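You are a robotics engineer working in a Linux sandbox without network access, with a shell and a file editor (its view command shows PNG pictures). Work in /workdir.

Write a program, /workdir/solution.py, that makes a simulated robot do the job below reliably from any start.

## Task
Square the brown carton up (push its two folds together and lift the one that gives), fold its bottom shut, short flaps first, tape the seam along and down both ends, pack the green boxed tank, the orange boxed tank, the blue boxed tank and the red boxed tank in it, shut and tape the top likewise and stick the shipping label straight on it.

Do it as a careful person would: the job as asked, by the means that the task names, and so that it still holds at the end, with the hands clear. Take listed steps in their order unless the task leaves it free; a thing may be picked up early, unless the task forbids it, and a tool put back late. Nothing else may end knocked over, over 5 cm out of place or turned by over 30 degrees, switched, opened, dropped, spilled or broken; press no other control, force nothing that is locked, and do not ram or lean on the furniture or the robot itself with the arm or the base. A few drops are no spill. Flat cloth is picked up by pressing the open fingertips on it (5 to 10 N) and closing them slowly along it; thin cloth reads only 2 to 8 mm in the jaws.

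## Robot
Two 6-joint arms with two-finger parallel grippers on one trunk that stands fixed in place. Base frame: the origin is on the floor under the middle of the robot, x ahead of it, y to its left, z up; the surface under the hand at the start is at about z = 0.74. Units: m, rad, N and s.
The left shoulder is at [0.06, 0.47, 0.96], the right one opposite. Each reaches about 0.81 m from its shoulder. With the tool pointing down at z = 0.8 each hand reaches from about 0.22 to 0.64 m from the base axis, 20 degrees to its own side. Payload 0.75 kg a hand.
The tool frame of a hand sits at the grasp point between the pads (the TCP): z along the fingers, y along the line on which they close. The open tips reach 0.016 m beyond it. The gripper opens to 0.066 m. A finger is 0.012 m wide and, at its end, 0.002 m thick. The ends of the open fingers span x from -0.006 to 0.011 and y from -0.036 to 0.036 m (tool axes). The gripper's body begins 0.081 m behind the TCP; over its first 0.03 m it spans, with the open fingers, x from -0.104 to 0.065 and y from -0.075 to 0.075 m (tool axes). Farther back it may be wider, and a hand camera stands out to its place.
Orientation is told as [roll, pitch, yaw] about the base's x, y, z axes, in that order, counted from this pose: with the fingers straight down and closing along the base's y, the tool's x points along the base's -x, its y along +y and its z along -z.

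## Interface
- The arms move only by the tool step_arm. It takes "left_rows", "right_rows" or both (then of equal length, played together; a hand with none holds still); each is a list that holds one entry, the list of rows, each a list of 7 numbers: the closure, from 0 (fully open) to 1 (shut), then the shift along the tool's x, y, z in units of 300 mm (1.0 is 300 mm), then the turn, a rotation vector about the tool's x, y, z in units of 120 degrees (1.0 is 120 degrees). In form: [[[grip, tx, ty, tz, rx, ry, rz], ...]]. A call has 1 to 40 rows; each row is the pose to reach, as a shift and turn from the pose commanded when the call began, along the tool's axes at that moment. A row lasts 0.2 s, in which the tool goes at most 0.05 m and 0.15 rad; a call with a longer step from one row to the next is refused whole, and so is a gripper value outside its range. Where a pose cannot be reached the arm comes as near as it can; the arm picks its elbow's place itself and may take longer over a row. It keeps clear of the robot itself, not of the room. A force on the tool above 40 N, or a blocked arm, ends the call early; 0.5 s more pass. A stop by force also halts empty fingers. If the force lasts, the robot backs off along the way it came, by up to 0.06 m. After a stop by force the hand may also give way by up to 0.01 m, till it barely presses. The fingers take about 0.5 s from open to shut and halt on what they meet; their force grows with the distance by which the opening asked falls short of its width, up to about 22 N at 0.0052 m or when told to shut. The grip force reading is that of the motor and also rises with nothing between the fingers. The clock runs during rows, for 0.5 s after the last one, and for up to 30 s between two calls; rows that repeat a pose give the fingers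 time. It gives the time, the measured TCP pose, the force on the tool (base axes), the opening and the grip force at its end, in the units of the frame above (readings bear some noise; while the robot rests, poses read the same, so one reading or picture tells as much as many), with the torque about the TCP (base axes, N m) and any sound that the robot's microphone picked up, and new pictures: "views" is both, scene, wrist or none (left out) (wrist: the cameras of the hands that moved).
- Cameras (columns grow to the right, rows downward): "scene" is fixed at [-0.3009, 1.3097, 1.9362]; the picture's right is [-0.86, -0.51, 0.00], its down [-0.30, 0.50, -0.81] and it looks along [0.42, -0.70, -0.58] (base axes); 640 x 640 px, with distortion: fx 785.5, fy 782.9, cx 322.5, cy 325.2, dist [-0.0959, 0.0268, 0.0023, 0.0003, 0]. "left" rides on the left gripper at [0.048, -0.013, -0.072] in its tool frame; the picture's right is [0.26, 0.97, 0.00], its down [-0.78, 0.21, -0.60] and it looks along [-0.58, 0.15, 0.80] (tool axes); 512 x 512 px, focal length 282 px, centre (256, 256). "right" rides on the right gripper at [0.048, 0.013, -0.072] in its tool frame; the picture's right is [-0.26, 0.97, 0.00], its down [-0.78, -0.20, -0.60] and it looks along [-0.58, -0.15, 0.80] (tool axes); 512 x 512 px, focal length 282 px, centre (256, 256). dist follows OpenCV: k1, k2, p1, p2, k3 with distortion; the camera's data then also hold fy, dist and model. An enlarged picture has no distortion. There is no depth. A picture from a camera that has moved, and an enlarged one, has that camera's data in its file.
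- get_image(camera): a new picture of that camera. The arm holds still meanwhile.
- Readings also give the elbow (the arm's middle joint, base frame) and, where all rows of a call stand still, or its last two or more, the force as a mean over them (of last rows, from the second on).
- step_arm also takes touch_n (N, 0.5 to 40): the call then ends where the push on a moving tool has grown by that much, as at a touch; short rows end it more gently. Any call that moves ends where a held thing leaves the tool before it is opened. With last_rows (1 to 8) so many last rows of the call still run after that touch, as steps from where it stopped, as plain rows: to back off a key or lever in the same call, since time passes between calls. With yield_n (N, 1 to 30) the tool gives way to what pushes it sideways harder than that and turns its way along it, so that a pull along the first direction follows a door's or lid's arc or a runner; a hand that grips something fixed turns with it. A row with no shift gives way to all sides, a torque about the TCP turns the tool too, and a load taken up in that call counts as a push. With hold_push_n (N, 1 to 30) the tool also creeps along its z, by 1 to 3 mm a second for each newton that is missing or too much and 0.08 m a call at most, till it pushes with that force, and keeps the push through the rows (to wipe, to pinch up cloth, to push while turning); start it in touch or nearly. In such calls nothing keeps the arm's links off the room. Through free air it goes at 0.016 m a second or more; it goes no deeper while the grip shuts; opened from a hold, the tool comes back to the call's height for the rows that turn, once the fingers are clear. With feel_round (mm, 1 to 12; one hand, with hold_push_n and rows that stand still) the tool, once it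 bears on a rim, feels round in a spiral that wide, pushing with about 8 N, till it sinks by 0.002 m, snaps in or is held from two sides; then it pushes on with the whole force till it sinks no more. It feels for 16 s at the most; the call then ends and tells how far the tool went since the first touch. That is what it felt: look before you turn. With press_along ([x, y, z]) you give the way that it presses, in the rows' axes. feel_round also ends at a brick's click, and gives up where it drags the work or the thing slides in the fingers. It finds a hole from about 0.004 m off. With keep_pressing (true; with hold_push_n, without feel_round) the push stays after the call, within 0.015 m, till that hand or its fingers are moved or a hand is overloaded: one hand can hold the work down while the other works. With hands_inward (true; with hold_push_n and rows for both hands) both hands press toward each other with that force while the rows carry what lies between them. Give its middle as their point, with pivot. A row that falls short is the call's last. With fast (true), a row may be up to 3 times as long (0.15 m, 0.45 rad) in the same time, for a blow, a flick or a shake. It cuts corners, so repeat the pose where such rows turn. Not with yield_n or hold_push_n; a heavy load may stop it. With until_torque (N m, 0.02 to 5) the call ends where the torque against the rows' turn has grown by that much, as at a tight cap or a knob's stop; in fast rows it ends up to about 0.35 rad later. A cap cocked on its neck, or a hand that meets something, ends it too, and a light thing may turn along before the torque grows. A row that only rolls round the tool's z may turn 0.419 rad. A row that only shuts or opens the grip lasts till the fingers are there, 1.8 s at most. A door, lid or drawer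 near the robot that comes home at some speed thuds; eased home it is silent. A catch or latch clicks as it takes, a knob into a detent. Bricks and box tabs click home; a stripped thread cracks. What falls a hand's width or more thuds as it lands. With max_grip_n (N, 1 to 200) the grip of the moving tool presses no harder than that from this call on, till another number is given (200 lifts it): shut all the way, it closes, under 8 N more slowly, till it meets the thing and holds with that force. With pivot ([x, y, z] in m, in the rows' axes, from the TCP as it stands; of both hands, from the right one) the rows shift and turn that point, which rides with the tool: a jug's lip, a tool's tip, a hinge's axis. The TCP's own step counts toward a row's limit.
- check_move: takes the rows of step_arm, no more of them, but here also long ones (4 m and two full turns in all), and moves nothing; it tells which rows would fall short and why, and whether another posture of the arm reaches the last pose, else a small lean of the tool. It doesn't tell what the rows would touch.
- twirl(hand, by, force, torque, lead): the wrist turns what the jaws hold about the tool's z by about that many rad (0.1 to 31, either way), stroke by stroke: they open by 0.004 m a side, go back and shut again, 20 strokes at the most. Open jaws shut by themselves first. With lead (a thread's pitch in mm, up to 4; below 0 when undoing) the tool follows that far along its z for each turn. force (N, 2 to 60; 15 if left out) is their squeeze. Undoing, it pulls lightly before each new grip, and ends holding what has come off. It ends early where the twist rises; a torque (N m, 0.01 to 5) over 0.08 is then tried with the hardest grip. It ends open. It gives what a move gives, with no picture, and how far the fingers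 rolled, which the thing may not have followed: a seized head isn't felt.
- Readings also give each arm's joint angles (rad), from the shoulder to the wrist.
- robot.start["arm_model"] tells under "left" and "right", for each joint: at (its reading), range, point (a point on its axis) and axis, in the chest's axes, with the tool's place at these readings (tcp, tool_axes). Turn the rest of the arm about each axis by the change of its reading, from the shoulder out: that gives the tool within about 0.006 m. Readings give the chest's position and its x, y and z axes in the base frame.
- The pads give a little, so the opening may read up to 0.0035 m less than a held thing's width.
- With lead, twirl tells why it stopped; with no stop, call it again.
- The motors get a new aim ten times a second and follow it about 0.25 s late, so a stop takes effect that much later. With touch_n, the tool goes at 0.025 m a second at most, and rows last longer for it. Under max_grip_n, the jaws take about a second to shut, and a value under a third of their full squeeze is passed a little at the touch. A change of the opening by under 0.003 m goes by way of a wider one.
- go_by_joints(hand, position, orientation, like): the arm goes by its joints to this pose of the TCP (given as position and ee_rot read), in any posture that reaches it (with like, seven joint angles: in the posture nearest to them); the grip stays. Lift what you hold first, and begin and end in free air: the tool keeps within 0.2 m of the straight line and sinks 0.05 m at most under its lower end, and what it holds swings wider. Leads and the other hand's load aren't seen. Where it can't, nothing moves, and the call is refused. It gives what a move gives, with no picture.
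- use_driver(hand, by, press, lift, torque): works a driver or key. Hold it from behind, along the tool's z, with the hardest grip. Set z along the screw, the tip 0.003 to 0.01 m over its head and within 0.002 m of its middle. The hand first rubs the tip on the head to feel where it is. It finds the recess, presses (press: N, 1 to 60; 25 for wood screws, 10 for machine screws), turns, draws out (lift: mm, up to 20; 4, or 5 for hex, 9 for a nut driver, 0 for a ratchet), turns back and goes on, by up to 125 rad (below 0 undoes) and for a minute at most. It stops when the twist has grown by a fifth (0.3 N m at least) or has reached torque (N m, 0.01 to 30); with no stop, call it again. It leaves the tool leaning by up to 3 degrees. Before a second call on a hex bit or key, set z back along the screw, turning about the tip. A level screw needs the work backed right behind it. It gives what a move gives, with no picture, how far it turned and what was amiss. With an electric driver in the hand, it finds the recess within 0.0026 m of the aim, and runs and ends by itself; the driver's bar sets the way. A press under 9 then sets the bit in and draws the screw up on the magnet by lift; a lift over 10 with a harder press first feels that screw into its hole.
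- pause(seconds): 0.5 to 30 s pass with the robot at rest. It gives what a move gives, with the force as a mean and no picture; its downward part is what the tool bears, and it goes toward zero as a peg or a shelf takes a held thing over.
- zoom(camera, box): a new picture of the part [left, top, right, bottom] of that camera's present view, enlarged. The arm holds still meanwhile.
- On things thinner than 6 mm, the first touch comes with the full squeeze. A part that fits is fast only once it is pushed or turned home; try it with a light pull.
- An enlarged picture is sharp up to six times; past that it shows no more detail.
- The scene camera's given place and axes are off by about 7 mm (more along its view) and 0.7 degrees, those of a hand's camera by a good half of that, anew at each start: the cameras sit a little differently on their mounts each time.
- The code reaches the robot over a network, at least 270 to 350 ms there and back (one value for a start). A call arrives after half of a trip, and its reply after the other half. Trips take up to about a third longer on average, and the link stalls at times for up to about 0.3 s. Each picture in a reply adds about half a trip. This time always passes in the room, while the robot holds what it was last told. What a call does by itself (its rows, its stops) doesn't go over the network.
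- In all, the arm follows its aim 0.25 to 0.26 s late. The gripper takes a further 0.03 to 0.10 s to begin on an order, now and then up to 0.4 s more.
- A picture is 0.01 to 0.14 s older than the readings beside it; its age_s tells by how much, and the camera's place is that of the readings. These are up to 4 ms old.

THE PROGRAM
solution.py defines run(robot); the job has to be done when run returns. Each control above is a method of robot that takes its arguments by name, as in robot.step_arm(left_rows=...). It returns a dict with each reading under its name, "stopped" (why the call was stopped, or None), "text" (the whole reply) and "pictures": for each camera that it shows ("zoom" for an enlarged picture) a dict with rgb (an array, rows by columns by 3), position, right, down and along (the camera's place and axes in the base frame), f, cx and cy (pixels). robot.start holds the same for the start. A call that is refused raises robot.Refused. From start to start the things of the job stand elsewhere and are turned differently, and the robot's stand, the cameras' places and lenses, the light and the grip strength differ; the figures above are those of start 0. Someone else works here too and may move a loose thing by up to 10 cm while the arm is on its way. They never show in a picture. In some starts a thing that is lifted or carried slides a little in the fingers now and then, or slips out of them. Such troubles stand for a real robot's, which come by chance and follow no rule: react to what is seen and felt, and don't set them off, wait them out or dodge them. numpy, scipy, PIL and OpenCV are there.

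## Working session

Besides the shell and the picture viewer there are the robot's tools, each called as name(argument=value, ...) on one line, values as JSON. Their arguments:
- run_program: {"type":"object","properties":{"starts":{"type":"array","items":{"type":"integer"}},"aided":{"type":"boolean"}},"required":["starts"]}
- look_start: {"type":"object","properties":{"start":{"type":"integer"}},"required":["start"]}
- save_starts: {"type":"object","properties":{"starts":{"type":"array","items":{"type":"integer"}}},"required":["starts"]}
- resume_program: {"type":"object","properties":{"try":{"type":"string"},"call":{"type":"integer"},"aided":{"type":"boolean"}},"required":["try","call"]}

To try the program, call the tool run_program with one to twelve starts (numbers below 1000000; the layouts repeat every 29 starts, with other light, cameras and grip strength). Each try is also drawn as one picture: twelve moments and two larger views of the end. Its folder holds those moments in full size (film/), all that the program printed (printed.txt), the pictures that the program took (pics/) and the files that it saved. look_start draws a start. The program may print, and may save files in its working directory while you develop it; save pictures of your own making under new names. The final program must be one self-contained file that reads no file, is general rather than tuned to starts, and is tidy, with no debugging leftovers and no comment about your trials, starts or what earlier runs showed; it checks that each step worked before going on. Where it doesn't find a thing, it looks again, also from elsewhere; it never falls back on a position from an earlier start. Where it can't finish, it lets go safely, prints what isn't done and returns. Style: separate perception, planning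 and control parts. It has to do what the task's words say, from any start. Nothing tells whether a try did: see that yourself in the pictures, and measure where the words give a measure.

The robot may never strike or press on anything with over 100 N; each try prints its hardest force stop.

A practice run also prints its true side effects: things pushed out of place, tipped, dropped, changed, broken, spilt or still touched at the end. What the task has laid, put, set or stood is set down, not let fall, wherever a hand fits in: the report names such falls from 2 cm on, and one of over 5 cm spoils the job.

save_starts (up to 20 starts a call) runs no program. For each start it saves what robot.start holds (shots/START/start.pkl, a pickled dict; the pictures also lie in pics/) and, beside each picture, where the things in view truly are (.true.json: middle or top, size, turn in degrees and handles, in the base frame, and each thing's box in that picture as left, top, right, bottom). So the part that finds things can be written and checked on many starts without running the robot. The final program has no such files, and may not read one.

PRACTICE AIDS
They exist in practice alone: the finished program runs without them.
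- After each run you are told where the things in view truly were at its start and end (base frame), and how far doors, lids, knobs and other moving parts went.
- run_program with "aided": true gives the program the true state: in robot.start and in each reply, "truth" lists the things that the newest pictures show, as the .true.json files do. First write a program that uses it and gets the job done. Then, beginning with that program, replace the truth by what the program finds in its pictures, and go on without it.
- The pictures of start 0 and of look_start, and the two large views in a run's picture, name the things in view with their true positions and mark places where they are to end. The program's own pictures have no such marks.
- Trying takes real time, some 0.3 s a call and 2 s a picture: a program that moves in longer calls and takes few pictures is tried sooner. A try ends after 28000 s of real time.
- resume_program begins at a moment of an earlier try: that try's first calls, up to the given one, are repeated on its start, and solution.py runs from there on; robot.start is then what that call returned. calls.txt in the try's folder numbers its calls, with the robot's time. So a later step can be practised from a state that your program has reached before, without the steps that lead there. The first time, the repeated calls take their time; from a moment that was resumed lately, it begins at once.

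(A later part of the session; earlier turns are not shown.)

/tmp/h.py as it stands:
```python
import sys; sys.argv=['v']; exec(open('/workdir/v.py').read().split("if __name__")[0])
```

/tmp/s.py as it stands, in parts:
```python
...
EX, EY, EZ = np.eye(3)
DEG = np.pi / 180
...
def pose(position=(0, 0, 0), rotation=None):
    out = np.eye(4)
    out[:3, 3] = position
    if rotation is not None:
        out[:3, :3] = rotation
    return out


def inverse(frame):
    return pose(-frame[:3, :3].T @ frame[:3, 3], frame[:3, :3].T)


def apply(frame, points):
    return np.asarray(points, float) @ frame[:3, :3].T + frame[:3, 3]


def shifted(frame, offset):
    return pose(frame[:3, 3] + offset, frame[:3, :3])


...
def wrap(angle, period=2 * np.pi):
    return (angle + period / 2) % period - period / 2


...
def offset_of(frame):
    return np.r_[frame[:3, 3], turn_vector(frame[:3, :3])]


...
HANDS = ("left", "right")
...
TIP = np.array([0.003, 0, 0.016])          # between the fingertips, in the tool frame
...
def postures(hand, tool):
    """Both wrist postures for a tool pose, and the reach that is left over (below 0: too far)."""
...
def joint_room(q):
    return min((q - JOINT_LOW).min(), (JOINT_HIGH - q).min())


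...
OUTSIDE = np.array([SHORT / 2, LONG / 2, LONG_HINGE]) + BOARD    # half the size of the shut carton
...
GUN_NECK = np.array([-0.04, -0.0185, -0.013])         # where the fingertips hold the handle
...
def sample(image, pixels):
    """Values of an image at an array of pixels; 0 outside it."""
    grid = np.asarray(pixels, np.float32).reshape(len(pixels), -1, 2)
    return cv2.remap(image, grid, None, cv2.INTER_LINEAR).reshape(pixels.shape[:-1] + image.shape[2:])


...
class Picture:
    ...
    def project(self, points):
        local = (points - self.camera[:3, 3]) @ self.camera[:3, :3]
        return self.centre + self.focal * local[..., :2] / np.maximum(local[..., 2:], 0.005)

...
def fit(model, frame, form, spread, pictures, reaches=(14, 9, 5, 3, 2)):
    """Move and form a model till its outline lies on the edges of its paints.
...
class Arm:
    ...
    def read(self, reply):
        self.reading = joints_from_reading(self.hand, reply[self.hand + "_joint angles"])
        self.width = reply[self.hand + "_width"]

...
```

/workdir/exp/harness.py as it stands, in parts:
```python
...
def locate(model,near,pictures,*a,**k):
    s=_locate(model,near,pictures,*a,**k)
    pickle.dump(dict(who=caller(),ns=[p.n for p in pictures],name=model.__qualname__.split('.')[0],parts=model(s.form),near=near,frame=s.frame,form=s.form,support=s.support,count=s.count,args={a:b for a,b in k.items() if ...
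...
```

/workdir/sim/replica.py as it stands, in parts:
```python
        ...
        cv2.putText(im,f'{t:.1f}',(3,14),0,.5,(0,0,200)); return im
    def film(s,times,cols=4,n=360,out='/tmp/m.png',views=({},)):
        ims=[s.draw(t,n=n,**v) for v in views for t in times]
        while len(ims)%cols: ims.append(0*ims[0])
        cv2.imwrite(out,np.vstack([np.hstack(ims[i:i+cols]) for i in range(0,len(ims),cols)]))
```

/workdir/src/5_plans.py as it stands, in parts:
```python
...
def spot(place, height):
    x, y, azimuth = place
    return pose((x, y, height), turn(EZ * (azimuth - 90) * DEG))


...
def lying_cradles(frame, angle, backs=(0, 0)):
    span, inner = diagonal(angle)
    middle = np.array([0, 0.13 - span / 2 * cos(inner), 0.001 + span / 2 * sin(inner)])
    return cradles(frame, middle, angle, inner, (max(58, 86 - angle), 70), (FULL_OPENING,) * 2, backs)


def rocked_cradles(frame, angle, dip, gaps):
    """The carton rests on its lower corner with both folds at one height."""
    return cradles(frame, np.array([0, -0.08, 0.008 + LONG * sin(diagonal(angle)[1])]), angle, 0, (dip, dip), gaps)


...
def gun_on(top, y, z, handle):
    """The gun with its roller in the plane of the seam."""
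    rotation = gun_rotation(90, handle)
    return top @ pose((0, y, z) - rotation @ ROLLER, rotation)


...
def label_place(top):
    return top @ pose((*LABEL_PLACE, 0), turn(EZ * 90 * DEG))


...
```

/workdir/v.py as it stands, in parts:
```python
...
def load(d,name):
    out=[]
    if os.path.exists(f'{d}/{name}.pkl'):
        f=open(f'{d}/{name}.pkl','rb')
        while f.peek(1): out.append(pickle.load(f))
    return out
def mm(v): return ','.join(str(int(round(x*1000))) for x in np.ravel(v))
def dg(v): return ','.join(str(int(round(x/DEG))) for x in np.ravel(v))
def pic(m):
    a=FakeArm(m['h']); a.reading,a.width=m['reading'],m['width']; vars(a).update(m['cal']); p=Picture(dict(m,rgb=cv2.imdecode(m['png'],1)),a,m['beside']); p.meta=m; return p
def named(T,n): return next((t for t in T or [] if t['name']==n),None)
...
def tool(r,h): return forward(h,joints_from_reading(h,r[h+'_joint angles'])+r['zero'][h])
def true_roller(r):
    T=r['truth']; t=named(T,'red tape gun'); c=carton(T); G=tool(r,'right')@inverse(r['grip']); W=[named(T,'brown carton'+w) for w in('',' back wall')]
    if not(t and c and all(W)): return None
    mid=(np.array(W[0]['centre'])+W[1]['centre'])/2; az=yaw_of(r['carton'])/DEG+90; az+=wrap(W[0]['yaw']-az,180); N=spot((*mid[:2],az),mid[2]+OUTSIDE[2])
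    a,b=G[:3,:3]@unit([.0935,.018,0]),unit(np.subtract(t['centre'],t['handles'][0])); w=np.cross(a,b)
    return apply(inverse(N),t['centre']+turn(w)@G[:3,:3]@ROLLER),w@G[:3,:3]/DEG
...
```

```bash
cd /workdir && cat > /tmp/t9.py <<'E'
import sys as _s; ARG=_s.argv[1:]
exec(open('/tmp/h.py').read())
import glob
ims=[]
for d in sorted(glob.glob(f'runs/{ARG[0]}_*')):
    M={m['n']:m for m in load(d,'meta')}
    for s in load(d,'seen'):
        if not s['who'].startswith('seam_is'): continue
        P={M[n]['h']:pic(M[n]) for n in s['ns']}; top=shifted(s['frame'],OUTSIDE[2]*EZ)
        u=np.arange(-.2,.2,.001)[:,None]; x=np.arange(-.065,.065,.001)[None]
        pts=apply(top,np.stack(np.broadcast_arrays(x,np.clip(u,-.128,.128),np.minimum(0,.128-abs(u))),-1))
        a,b=[sample(P[h].rgb,P[h].project(pts)) for h in HANDS]
        im=np.clip(np.where((u>-.02)[...,None],a,b)*np.where(abs(u)>.128,1.6,1.1)[...,None],0,255).astype(np.uint8)[...,::-1].copy()
        im[::6,65]=255; im[:,0]=0; cv2.putText(im,d[14:]+'bt'[int(top[2,3]<.9)],(2,12),0,.45,(255,255,255)); ims.append(im)
while len(ims)%min(10,len(ims)): ims.append(0*ims[0])
cv2.imwrite('/tmp/m.png',np.vstack([np.hstack(ims[i:i+10]) for i in range(0,len(ims),10)]))
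E
python3 /tmp/t9.py 059
```

```text
(no output)
```

View /tmp/m.png

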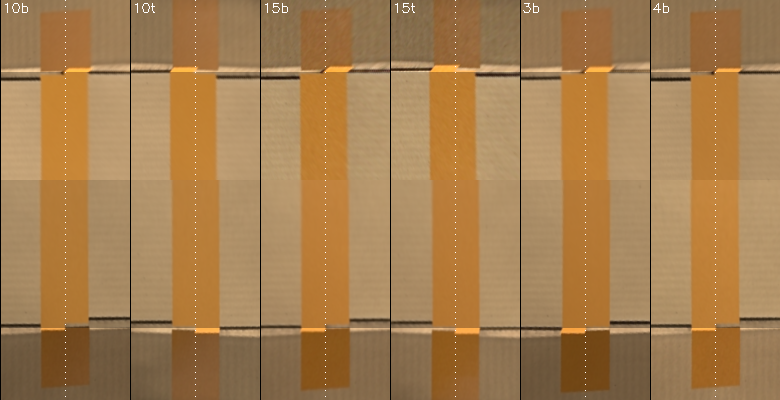

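```bash
cd /workdir && ./v.py calls 059 'lift_fold:(167|169|172)' 'clrf' | cut -c1-110; ./v.py calls 059:12 '66-99' 'c' | awk '{printf "%s | ", $0}' | cut -c1-900; ./v.py seen 059:12 'find' | tail -6
```

```text
# 0
63 167 C464,18,776 az92 th24.1 t90 L15,140,1 F-11,19,16 R19,-266,61 F-4,-17,0  
64 169 C466,57,820 az91 th69.7 t89 L20,138,3 F-3,1,4 R21,-185,144 F5,2,1 stopped in row 11 (left hand): the fo
# 10
112 167 C453,-78,776 az92 th23.8 t90 L14,138,2 F-8,18,7 R17,-271,62 F-3,-16,0  
113 169 C456,-40,823 az91 th78.3 t90 L20,122,2 F-4,9,4 R18,-179,151 F-4,-6,2  
114 172 C456,-104,773 az91 th21.6 t90 L14,114,2 F-3,4,2 R15,-306,65 F5,2,-3  
# 12
61 167 C460,-4,778 az90 th24.8 t90 L17,139,3 F-10,19,11 R20,-268,64 F-2,-15,0  
62 169 C463,34,823 az89 th78.4 t90 L23,122,4 F-5,10,6 R18,-176,154 F-6,-7,0  
63 172 C462,-27,774 az90 th22.0 t90 L20,118,3 F-4,6,4 R14,-303,68 F5,2,-2  
# 14
63 167 C450,13,777 az91 th24.3 t90 L10,140,3 F-10,17,8 R16,-268,64 F-2,-16,0  
64 169 C452,57,822 az89 th76.0 t90 L17,135,3 F-11,17,14 R11,-175,153 F-5,-7,-1  
65 172 C452,0,772 az90 th20.8 t90 L19,132,3 F-5,9,8 R9,-304,67 F6,3,-2  
# 15
95 167 C460,-48,778 az92 th24.8 t90 L11,136,2 F-9,20,12 R12,-269,62 F-1,-13,0  
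96 169 C462,-10,822 az90 th77.8 t90 L18,123,1 F-4,12,10 R11,-179,151 F-6,-6,2  
97 172 C464,-68,773 az91 th21.4 t90 L17,120,1 F-3,7,8 R8,-308,65 F6,2,-1  
# 18
121 167 C452,-69,778 az91 th25.7 t90 L14,137,2 F-8,20,6 R16,-269,65 F-1,-14,0  
122 169 C452,-38,823 az91 th78.5 t90 L14,114,3 F-7,10,1 R16,-183,154 F-5,-8,0  
123 172 C451,-96,774 az91 th22.1 t90 L13,112,3 F-4,4,1 R10,-304,68 F5,1,-2  
# 3
63 167 C444,17,778 az95 th24.9 t90 L14,134,1 F-6,16,7 R22,-271,68 F0,-14,0  
64 169 C444,50,823 az94 th78.4 t90 L17,114,1 F-5,9,3 R18,-181,157 F-6,-9,2  
65 172 C448,-10,774 az94 th21.8 t90 L14,109,1 F-1,1,2 R12,-305,68 F6,3,-3  
# 4
78 167 C464,-55,778 az91 th25.5 t90 L19,136,2 F-7,17,8 R20,-270,66 F-3,-14,0  
79 169 C466,-20,822 az90 th78.0 t90 L23,118,2 F-6,10,5 R20,-183,154 F-5,-7,0  
80 172 C464,-80,774 az90 th21.7 t90 L20,114,1 F-4,4,4 R16,-304,68 F5,2,-2  
# 12 | 68 63 C461,-27,774 az90 th21.7 t90   | 72 182 C462,-27,774 az90 th21.7 t90   | 73 183 C462,-27,774 az90 th21.7 t90   | 74 184 C462,-27,774 az90 th21.7 t90   | 75 185 C462,-14,784 az91 th30.7 t90   | 80 187 C456,3,774 az90 th22.0 t90   | 81 191 C456,3,774 az90 th22.0 t90   | 82 194 C456,3,774 az90 th22.0 t90   | 83 196 C456,3,774 az90 th22.0 t90   | 97 63   | 
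12 47 lying 0.98/327 446,62,740 0 3 | true d2,2,-2 0
12 70 lying 0.97/276 463,49,740 0 22 | true d2,2,-2 0
12 87 carto 0.08/24 444,-52,870 77 7,0,14,0,0,0,0,0,2 | true 456,3,774 az90 th22 b-0,1,1,-0 u0,_,_,0
12 91 carto 0.10/52 453,-49,870 74 3,2,18,12,3,0,0,-1,2 | true 456,3,774 az90 th22 b-0,1,1,-0 u0,_,_,0
12 95 carto 0.10/61 426,-29,870 89 1,-5,-8,7,0,0,0,1,1 | true 456,3,774 az90 th22 b-0,1,1,-0 u0,_,0,_
12 99 carto 0.12/62 428,-49,870 99 1,-7,-1,0,0,0,0,-2,0 | true 456,3,774 az90 th22 b-0,1,1,-0 u0,_,0,_
```

```bash
cd /workdir && for s in 12 15 3; do ./v.py calls 059:$s 'stand_up:(184|185|187)' 'clrfa' | cut -c1-110; done; python3 - <<'E'
exec(open('/tmp/h.py').read())
for name,T in [('25',lying_cradles(np.eye(4),25,(.006,.02))),('32',lying_cradles(np.eye(4),32))]+[(o,rocked_cradles(np.eye(4),o,d,g)) for o,d,*g in ((50, 50, 0.066, 0.06), (68, 25, 0.05, 0.04))]:
    print(name,[mm(apply(T[h],TIP)) for h in HANDS])
import glob
for d in sorted(glob.glob('runs/059_*')):
    R=load(d,'rec'); r=[r for r in R if r['who']=='push_folds:147'][-1]; print(d[9:],[mm(apply(tool(r,h),TIP)[2]-.74) for h in HANDS],end=' ')
E
sed -n 147p src/7_job.py
```

```text
# 12
74 184 C462,-27,774 az90 th21.7 t90 L9,101,28 F-2,0,16 R0,-249,63 F1,1,2  
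75 185 C462,-14,784 az91 th30.7 t90 L7,98,31 F7,0,6 R1,-217,78 F-6,-8,2  
76 187 C456,-9,782 az90 th28.6 t90 L-7,70,103 F0,-1,-3 R-6,-223,90 F5,2,-2  
77 187 C456,3,774 az90 th22.0 t90 L-7,58,132 F1,-1,2 R-6,-217,115 F2,-1,1  
78 187 C456,3,774 az90 th22.0 t90 L-7,57,137 F0,-1,2 R-6,-213,123 F-2,0,2  
79 187 C456,3,774 az90 th22.0 t90 L-8,47,151 F0,1,-4 R-6,-202,131 F-1,-1,-4  
80 187 C456,3,774 az90 th22.0 t90 L-7,38,168 F0,0,-4 R-6,-191,138 F0,0,-4  
# 15
108 184 C462,-70,772 az92 th21.1 t90 L-1,108,16 F-8,8,11 R0,-248,60 F1,1,2  
109 185 C464,-61,782 az93 th28.0 t90 L-3,100,19 F3,1,0 R4,-226,73 F-4,-9,0  
110 187 C464,-73,826 az92 th51.0 t90 L0,80,101 F0,4,-4 R-2,-229,92 F1,-3,2  
111 187 C469,-77,852 az90 th69.9 t90 L9,74,129 F2,8,4 R2,-229,116 F0,-5,4  
112 187 C468,-76,864 az91 th79.6 t90 L7,71,136 F0,6,4 R2,-223,126 F-5,-4,4  
113 187 C466,-78,874 az92 th89.5 t90 L4,57,151 F-1,6,-2 R0,-211,134 F-1,-4,-1  
114 187 C464,-77,881 az92 th97.1 t90 L1,47,163 F0,5,-4 R0,-199,138 F-2,-5,-1  
# 3
76 184 C448,-11,774 az95 th21.8 t90 L0,107,16 F-5,5,12 R0,-249,60 F1,0,2  
77 185 C450,-1,782 az95 th28.1 t90 L-2,101,19 F2,3,1 R3,-225,73 F-5,-9,1  
78 187 C450,-16,826 az94 th50.9 t90 L1,79,101 F0,5,-3 R-1,-230,92 F6,-1,-1  
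79 187 C454,-19,852 az94 th70.6 t90 L6,73,128 F1,8,3 R2,-229,117 F2,-5,4  
80 187 C453,-19,863 az94 th79.2 t90 L5,71,136 F0,6,4 R1,-223,124 F-4,-5,4  
81 187 C450,-19,874 az94 th89.9 t90 L2,57,151 F-1,5,-3 R1,-210,134 F1,-5,-1  
82 187 C450,-19,882 az95 th98.1 t90 L0,46,166 F0,4,-3 R0,-198,139 F0,-4,-4  
25 ['0,108,11', '0,-248,61']
32 ['0,104,17', '0,-219,75']
50 ['0,78,103', '0,-232,92']
68 ['0,66,130', '0,-226,116']
    heights = np.clip([rig[hand].tip[2] - TABLE for hand in HANDS], -0.004, 0.003)Traceback (most recent call last):
  File "<stdin>", line 6, in <module>
IndexError: list index out of range
```

```bash
cd /workdir && cat > /tmp/t10.py <<'E'
import sys as _s; ARG=_s.argv[1:]
exec(open('/tmp/h.py').read())
import glob
for d in sorted(glob.glob(f'runs/{ARG[0]}_*')):
    last=None; print(d[9:],end=': ')
    for r in load(d,'rec'):
        t=named(r.get('truth'),'red tape gun')
        if t and abs(t['centre'][2]-.769)<.001:
            k=(*np.round(t['centre'][:2],3),t['yaw'])
            if last is None or np.abs(np.subtract(k,last)*[1000,1000,1]).max()>2.5: print(r['who'],mm(k[:2]),int(k[2]),end=' | '); last=k
    print()
E
python3 /tmp/t10.py 059; ./v.py seen 059 'find' | grep label;  ./v.py seen 059 'survey' | grep label
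```

```text
start0: survey:90 459,-316 2 | 
start10: survey:90 428,-480 3 | put_gun_back:330 439,-491 -11 | take_gun:310 439,-493 -15 | put_gun_back:330 450,-501 -18 | 
start12: survey:93 559,-316 2 | 
start14: survey:90 467,-315 1 | 
start15: survey:90 509,-416 2 | take_gun:310 511,-416 -2 | put_gun_back:330 513,-420 -3 | 
start18: survey:90 453,-442 -5 | 
start3: survey:93 517,-274 -3 | put_gun_back:330 520,-274 -3 | 
start4: survey:90 509,-416 2 | take_gun:310 511,-417 -2 | 
10 521 label 0.96/127 664,-534,815 5  | true d4,-1,0 0
15 489 label 0.90/113 603,-550,815 0  | true d-2,0,0 0
0 37 label 0.88/98 549,-448,815 0  | true d-6,2,0 0
10 37 label 0.94/73 659,-537,815 5  | true d-1,-4,0 -0
12 37 label 0.90/56 661,-447,815 0  | true d6,3,0 -0
14 37 label 0.97/69 614,-472,815 -4  | true d1,-2,0 -0
15 37 label 0.94/74 601,-553,815 0  | true d-4,-3,0 0
18 37 label 0.95/82 547,-611,815 8  | true d7,6,0 1
3 37 label 1.00/33 721,-444,815 -10  | true d0,-1,0 -0
4 37 label 0.94/74 607,-546,815 0  | true d2,4,0 0
```

```bash
cd /workdir && cat > /tmp/t11.py <<'E'
import sys as _s; ARG=_s.argv[1:]
exec(open('/tmp/h.py').read())
import glob,inspect
ims=[]
for d in sorted(glob.glob(f'runs/{ARG[0]}_*')):
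    R=[r for r in load(d,'rec') if 'left_position' in r]; M=[m for m in load(d,'meta') if m['who'].startswith('stick')]
    if not M: continue
    last=None
    for r in R:
        t=named(r.get('truth'),'shipping label')
        if r['who'].startswith('stick') and t and (k:=(t['centre'],t['yaw'],t['tilt']))!=last:
            last=k; T=tool(r,'right'); print(r['n'],r['who'][12:],mm(apply(inverse(T),t['centre'])),round(wrap(t['yaw']+90-np.arctan2(T[1,2],T[0,2])/DEG,180)),t['tilt'],'C',mm(apply(inverse(r['carton']),t['centre'])),end=' | ')
    m=M[-1]; r=[r for r in R if r['n']<m['n']][-1]; p=pic(m); F=tool(r,'right')@inverse(r['grip'])
    s=fit(label_parts,F,np.zeros(0),[.004,.004,.004,.05,.15,.08],[p]); print('\nfit',s.support,s.count,mm(offset_of(inverse(F)@s.frame)[:3]),dg(offset_of(inverse(F)@s.frame)[3:]),'planned',mm(inverse(r['grip'])[:3,3]))
    L=[s for s in load(d,'seen') if s['name']=='label_parts'][-1]['frame']; s=locate(label_parts,L,[pic(M[0])],radius=.02); print('prepinch',s.support,s.count,mm(offset_of(inverse(L)@s.frame)[:3]),dg(offset_of(inverse(L)@s.frame)[3:]))
    P=[pic(m) for m in load(d,'meta')[-2:]]; L=label_place(shifted(R[-1]['carton'],OUTSIDE[2]*EZ)); s=locate(label_parts,L,P,radius=.03); print('final',s.support,s.count,mm(offset_of(inverse(L)@s.frame)[:3]),dg(offset_of(inverse(L)@s.frame)[3:]))
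E
python3 /tmp/t11.py 059
```

```text
522 528 -1,1,104 -7 0 C -195,-509,21 | 531 532 -15,-26,43 31 0 C -195,-509,23 | 533 533 -11,-27,43 31 0 C -195,-509,22 | 535 534 -16,-22,44 35 1 C -190,-512,33 | 537 535 -19,9,51 34 50 C -220,-479,127 | 539 537 -22,9,57 30 30 C -38,-9,121 | 543 540 -23,10,56 30 30 C -43,-7,120 | 545 540 -22,10,56 30 30 C -42,-6,122 | 547 540 -22,11,56 30 30 C -42,-7,123 | 549 541 -21,-20,53 32 1 C -43,-19,60 | 551 548 -21,-19,53 32 2 C -43,-19,60 | 553 549 -21,-19,53 32 1 C -43,-19,60 | 561 551 -20,-19,54 31 1 C -43,-19,60 | 565 553 -20,-17,53 31 0 C -43,-19,60 | 567 554 -37,-24,81 31 0 C -43,-21,51 | 571 556 -68,-12,152 31 0 C -43,-20,51 | 577 556 -69,-12,153 31 0 C -43,-19,51 | 
fit 0.7692307692307693 30 4,3,-5 1,10,3 planned -16,0,57
prepinch 0.84375 54 -6,2,0 0,0,0
final 0.7628865979381443 74 -1,8,0 0,0,4
490 528 -4,6,103 -9 0 C -242,-484,21 | 499 532 -14,-21,53 28 0 C -242,-484,23 | 501 533 -13,-25,52 28 0 C -242,-484,21 | 503 533 -14,-23,52 28 0 C -242,-484,22 | 505 533 -14,-25,52 28 0 C -242,-484,21 | 507 534 -15,-22,52 29 0 C -241,-485,30 | 509 535 -17,6,55 29 42 C -269,-458,134 | 511 537 -14,11,56 26 31 C -37,-12,125 | 515 540 -14,10,56 26 30 C -33,-12,123 | 517 540 -14,10,56 26 30 C -33,-12,122 | 519 540 -14,10,56 26 31 C -36,-10,120 | 521 541 -12,-18,53 28 1 C -36,-19,60 | 523 548 -13,-18,53 28 0 C -36,-19,60 | 531 556 -12,-19,53 29 0 C -36,-19,60 | 537 553 -13,-18,53 29 0 C -37,-19,58 | 539 554 -27,-28,82 29 0 C -37,-21,51 | 543 556 -59,-14,153 29 0 C -36,-20,52 | 547 551 -60,-13,154 29 0 C -36,-20,51 | 549 556 -60,-14,154 29 0 C -36,-20,52 | 551 551 -61,-13,154 29 0 C -36,-20,51 | 561 556 -60,-14,155 29 0 C -35,-20,51 | 
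fit 0.46153846153846156 18 2,-1,-3 0,14,-1 planned -16,0,57
prepinch 0.8615384615384616 56 -8,2,0 0,0,0
final 0.8085106382978723 76 2,5,0 0,0,1
```

```bash
cd /workdir && cat > /tmp/t6.py <<'E'
exec(open('/tmp/h.py').read())
import glob
G={}
for d in sorted(glob.glob('runs/059_*')):
    R=load(d,'rec')
    for m in load(d,'meta'):
        if m['who'].startswith('seen_grip'):
            r=[r for r in R if r['n']<m['n'] and 'left_position' in r][-1]; T=tool(r,'right'); neck=T@inverse(r['grip'])@pose(GUN_NECK)
            s=fit(held_gun_parts, neck, np.zeros(0), [0.006, 0.0005, 0.002, 0.01, 0.03, 0.004], [pic(m)], (20, 14, 9, 5, 3, 2)); o=offset_of(inverse(neck)@s.frame)
            print(d[9:],m['n'],round(s.support,2),s.count,mm(o[:3]),dg(o[3:])); G[d[14:]]=pose(GUN_NECK)@inverse(s.frame)@T
end=.136
for place in [(.42,-.04,138),(.42,-.05,137),(.42,-.065,136),(.41,-.05,138),(.41,-.065,137)]:
    print(place,end=' ')
    for k in('3','14','18'):
      for z,h in((.924,20),(.847,20)):
        top=spot(place,z); o=[]
        for st in ((-.17,.07,110),(-.185,.02,130),(-.17,-.055,143),(end+.009,.01,28),(end+.01,-.012,20),(end,-.053,20 if z>.9 else 26),(.24,-.055,60)):
            q,sp=postures('right',gun_on(top,*st)@G[k]); o.append((sp*1000,joint_room(q[0])/DEG))
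        o=np.array(o); print(k,'far %d/%d near %d/%d'%(*o[:3].min(0),*o[3:].min(0)),end='; ')
    print()
E
python3 /tmp/t6.py
```

```text
start10 210 0.57 65 4,0,-1 0,2,0
start10 472 0.6 64 -1,0,1 0,1,0
start14 162 0.74 75 -4,0,1 0,5,0
start15 189 0.64 69 -4,0,-2 0,1,0
start15 434 0.61 65 -5,0,-2 0,2,0
start18 219 0.62 60 -4,0,6 0,4,0
start3 157 0.64 71 -5,0,-1 0,2,0
start3 403 0.67 77 -6,0,-5 0,2,0
start4 172 0.6 64 -7,0,-1 0,1,0
start4 413 0.62 68 -3,0,3 0,3,0
(0.42, -0.04, 138) 3 far 18/15 near 5/7; 3 far 33/9 near 11/3; 14 far 2/10 near -10/0; 14 far 18/4 near -4/-7; 18 far -11/-1 near -25/-4; 18 far 5/-1 near -18/-7; 
(0.42, -0.05, 137) 3 far 25/17 near 8/9; 3 far 40/11 near 14/4; 14 far 9/13 near -8/0; 14 far 25/7 near -1/-7; 18 far -4/0 near -22/-4; 18 far 12/3 near -15/-7; 
(0.42, -0.065, 136) 3 far 32/19 near 16/12; 3 far 48/12 near 22/7; 14 far 16/15 near 0/0; 14 far 32/9 near 6/0; 18 far 3/11 near -14/-3; 18 far 19/5 near -7/-7; 
(0.41, -0.05, 138) 3 far 28/18 near 14/11; 3 far 43/11 near 20/6; 14 far 12/14 near -2/0; 14 far 28/8 near 4/0; 18 far -1/0 near -16/-3; 18 far 15/4 near -9/-7; 
(0.41, -0.065, 137) 3 far 35/20 near 22/14; 3 far 50/13 near 28/9; 14 far 19/16 near 5/7; 14 far 35/10 near 12/3; 18 far 5/12 near -8/0; 18 far 22/7 near -1/-7; 
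```

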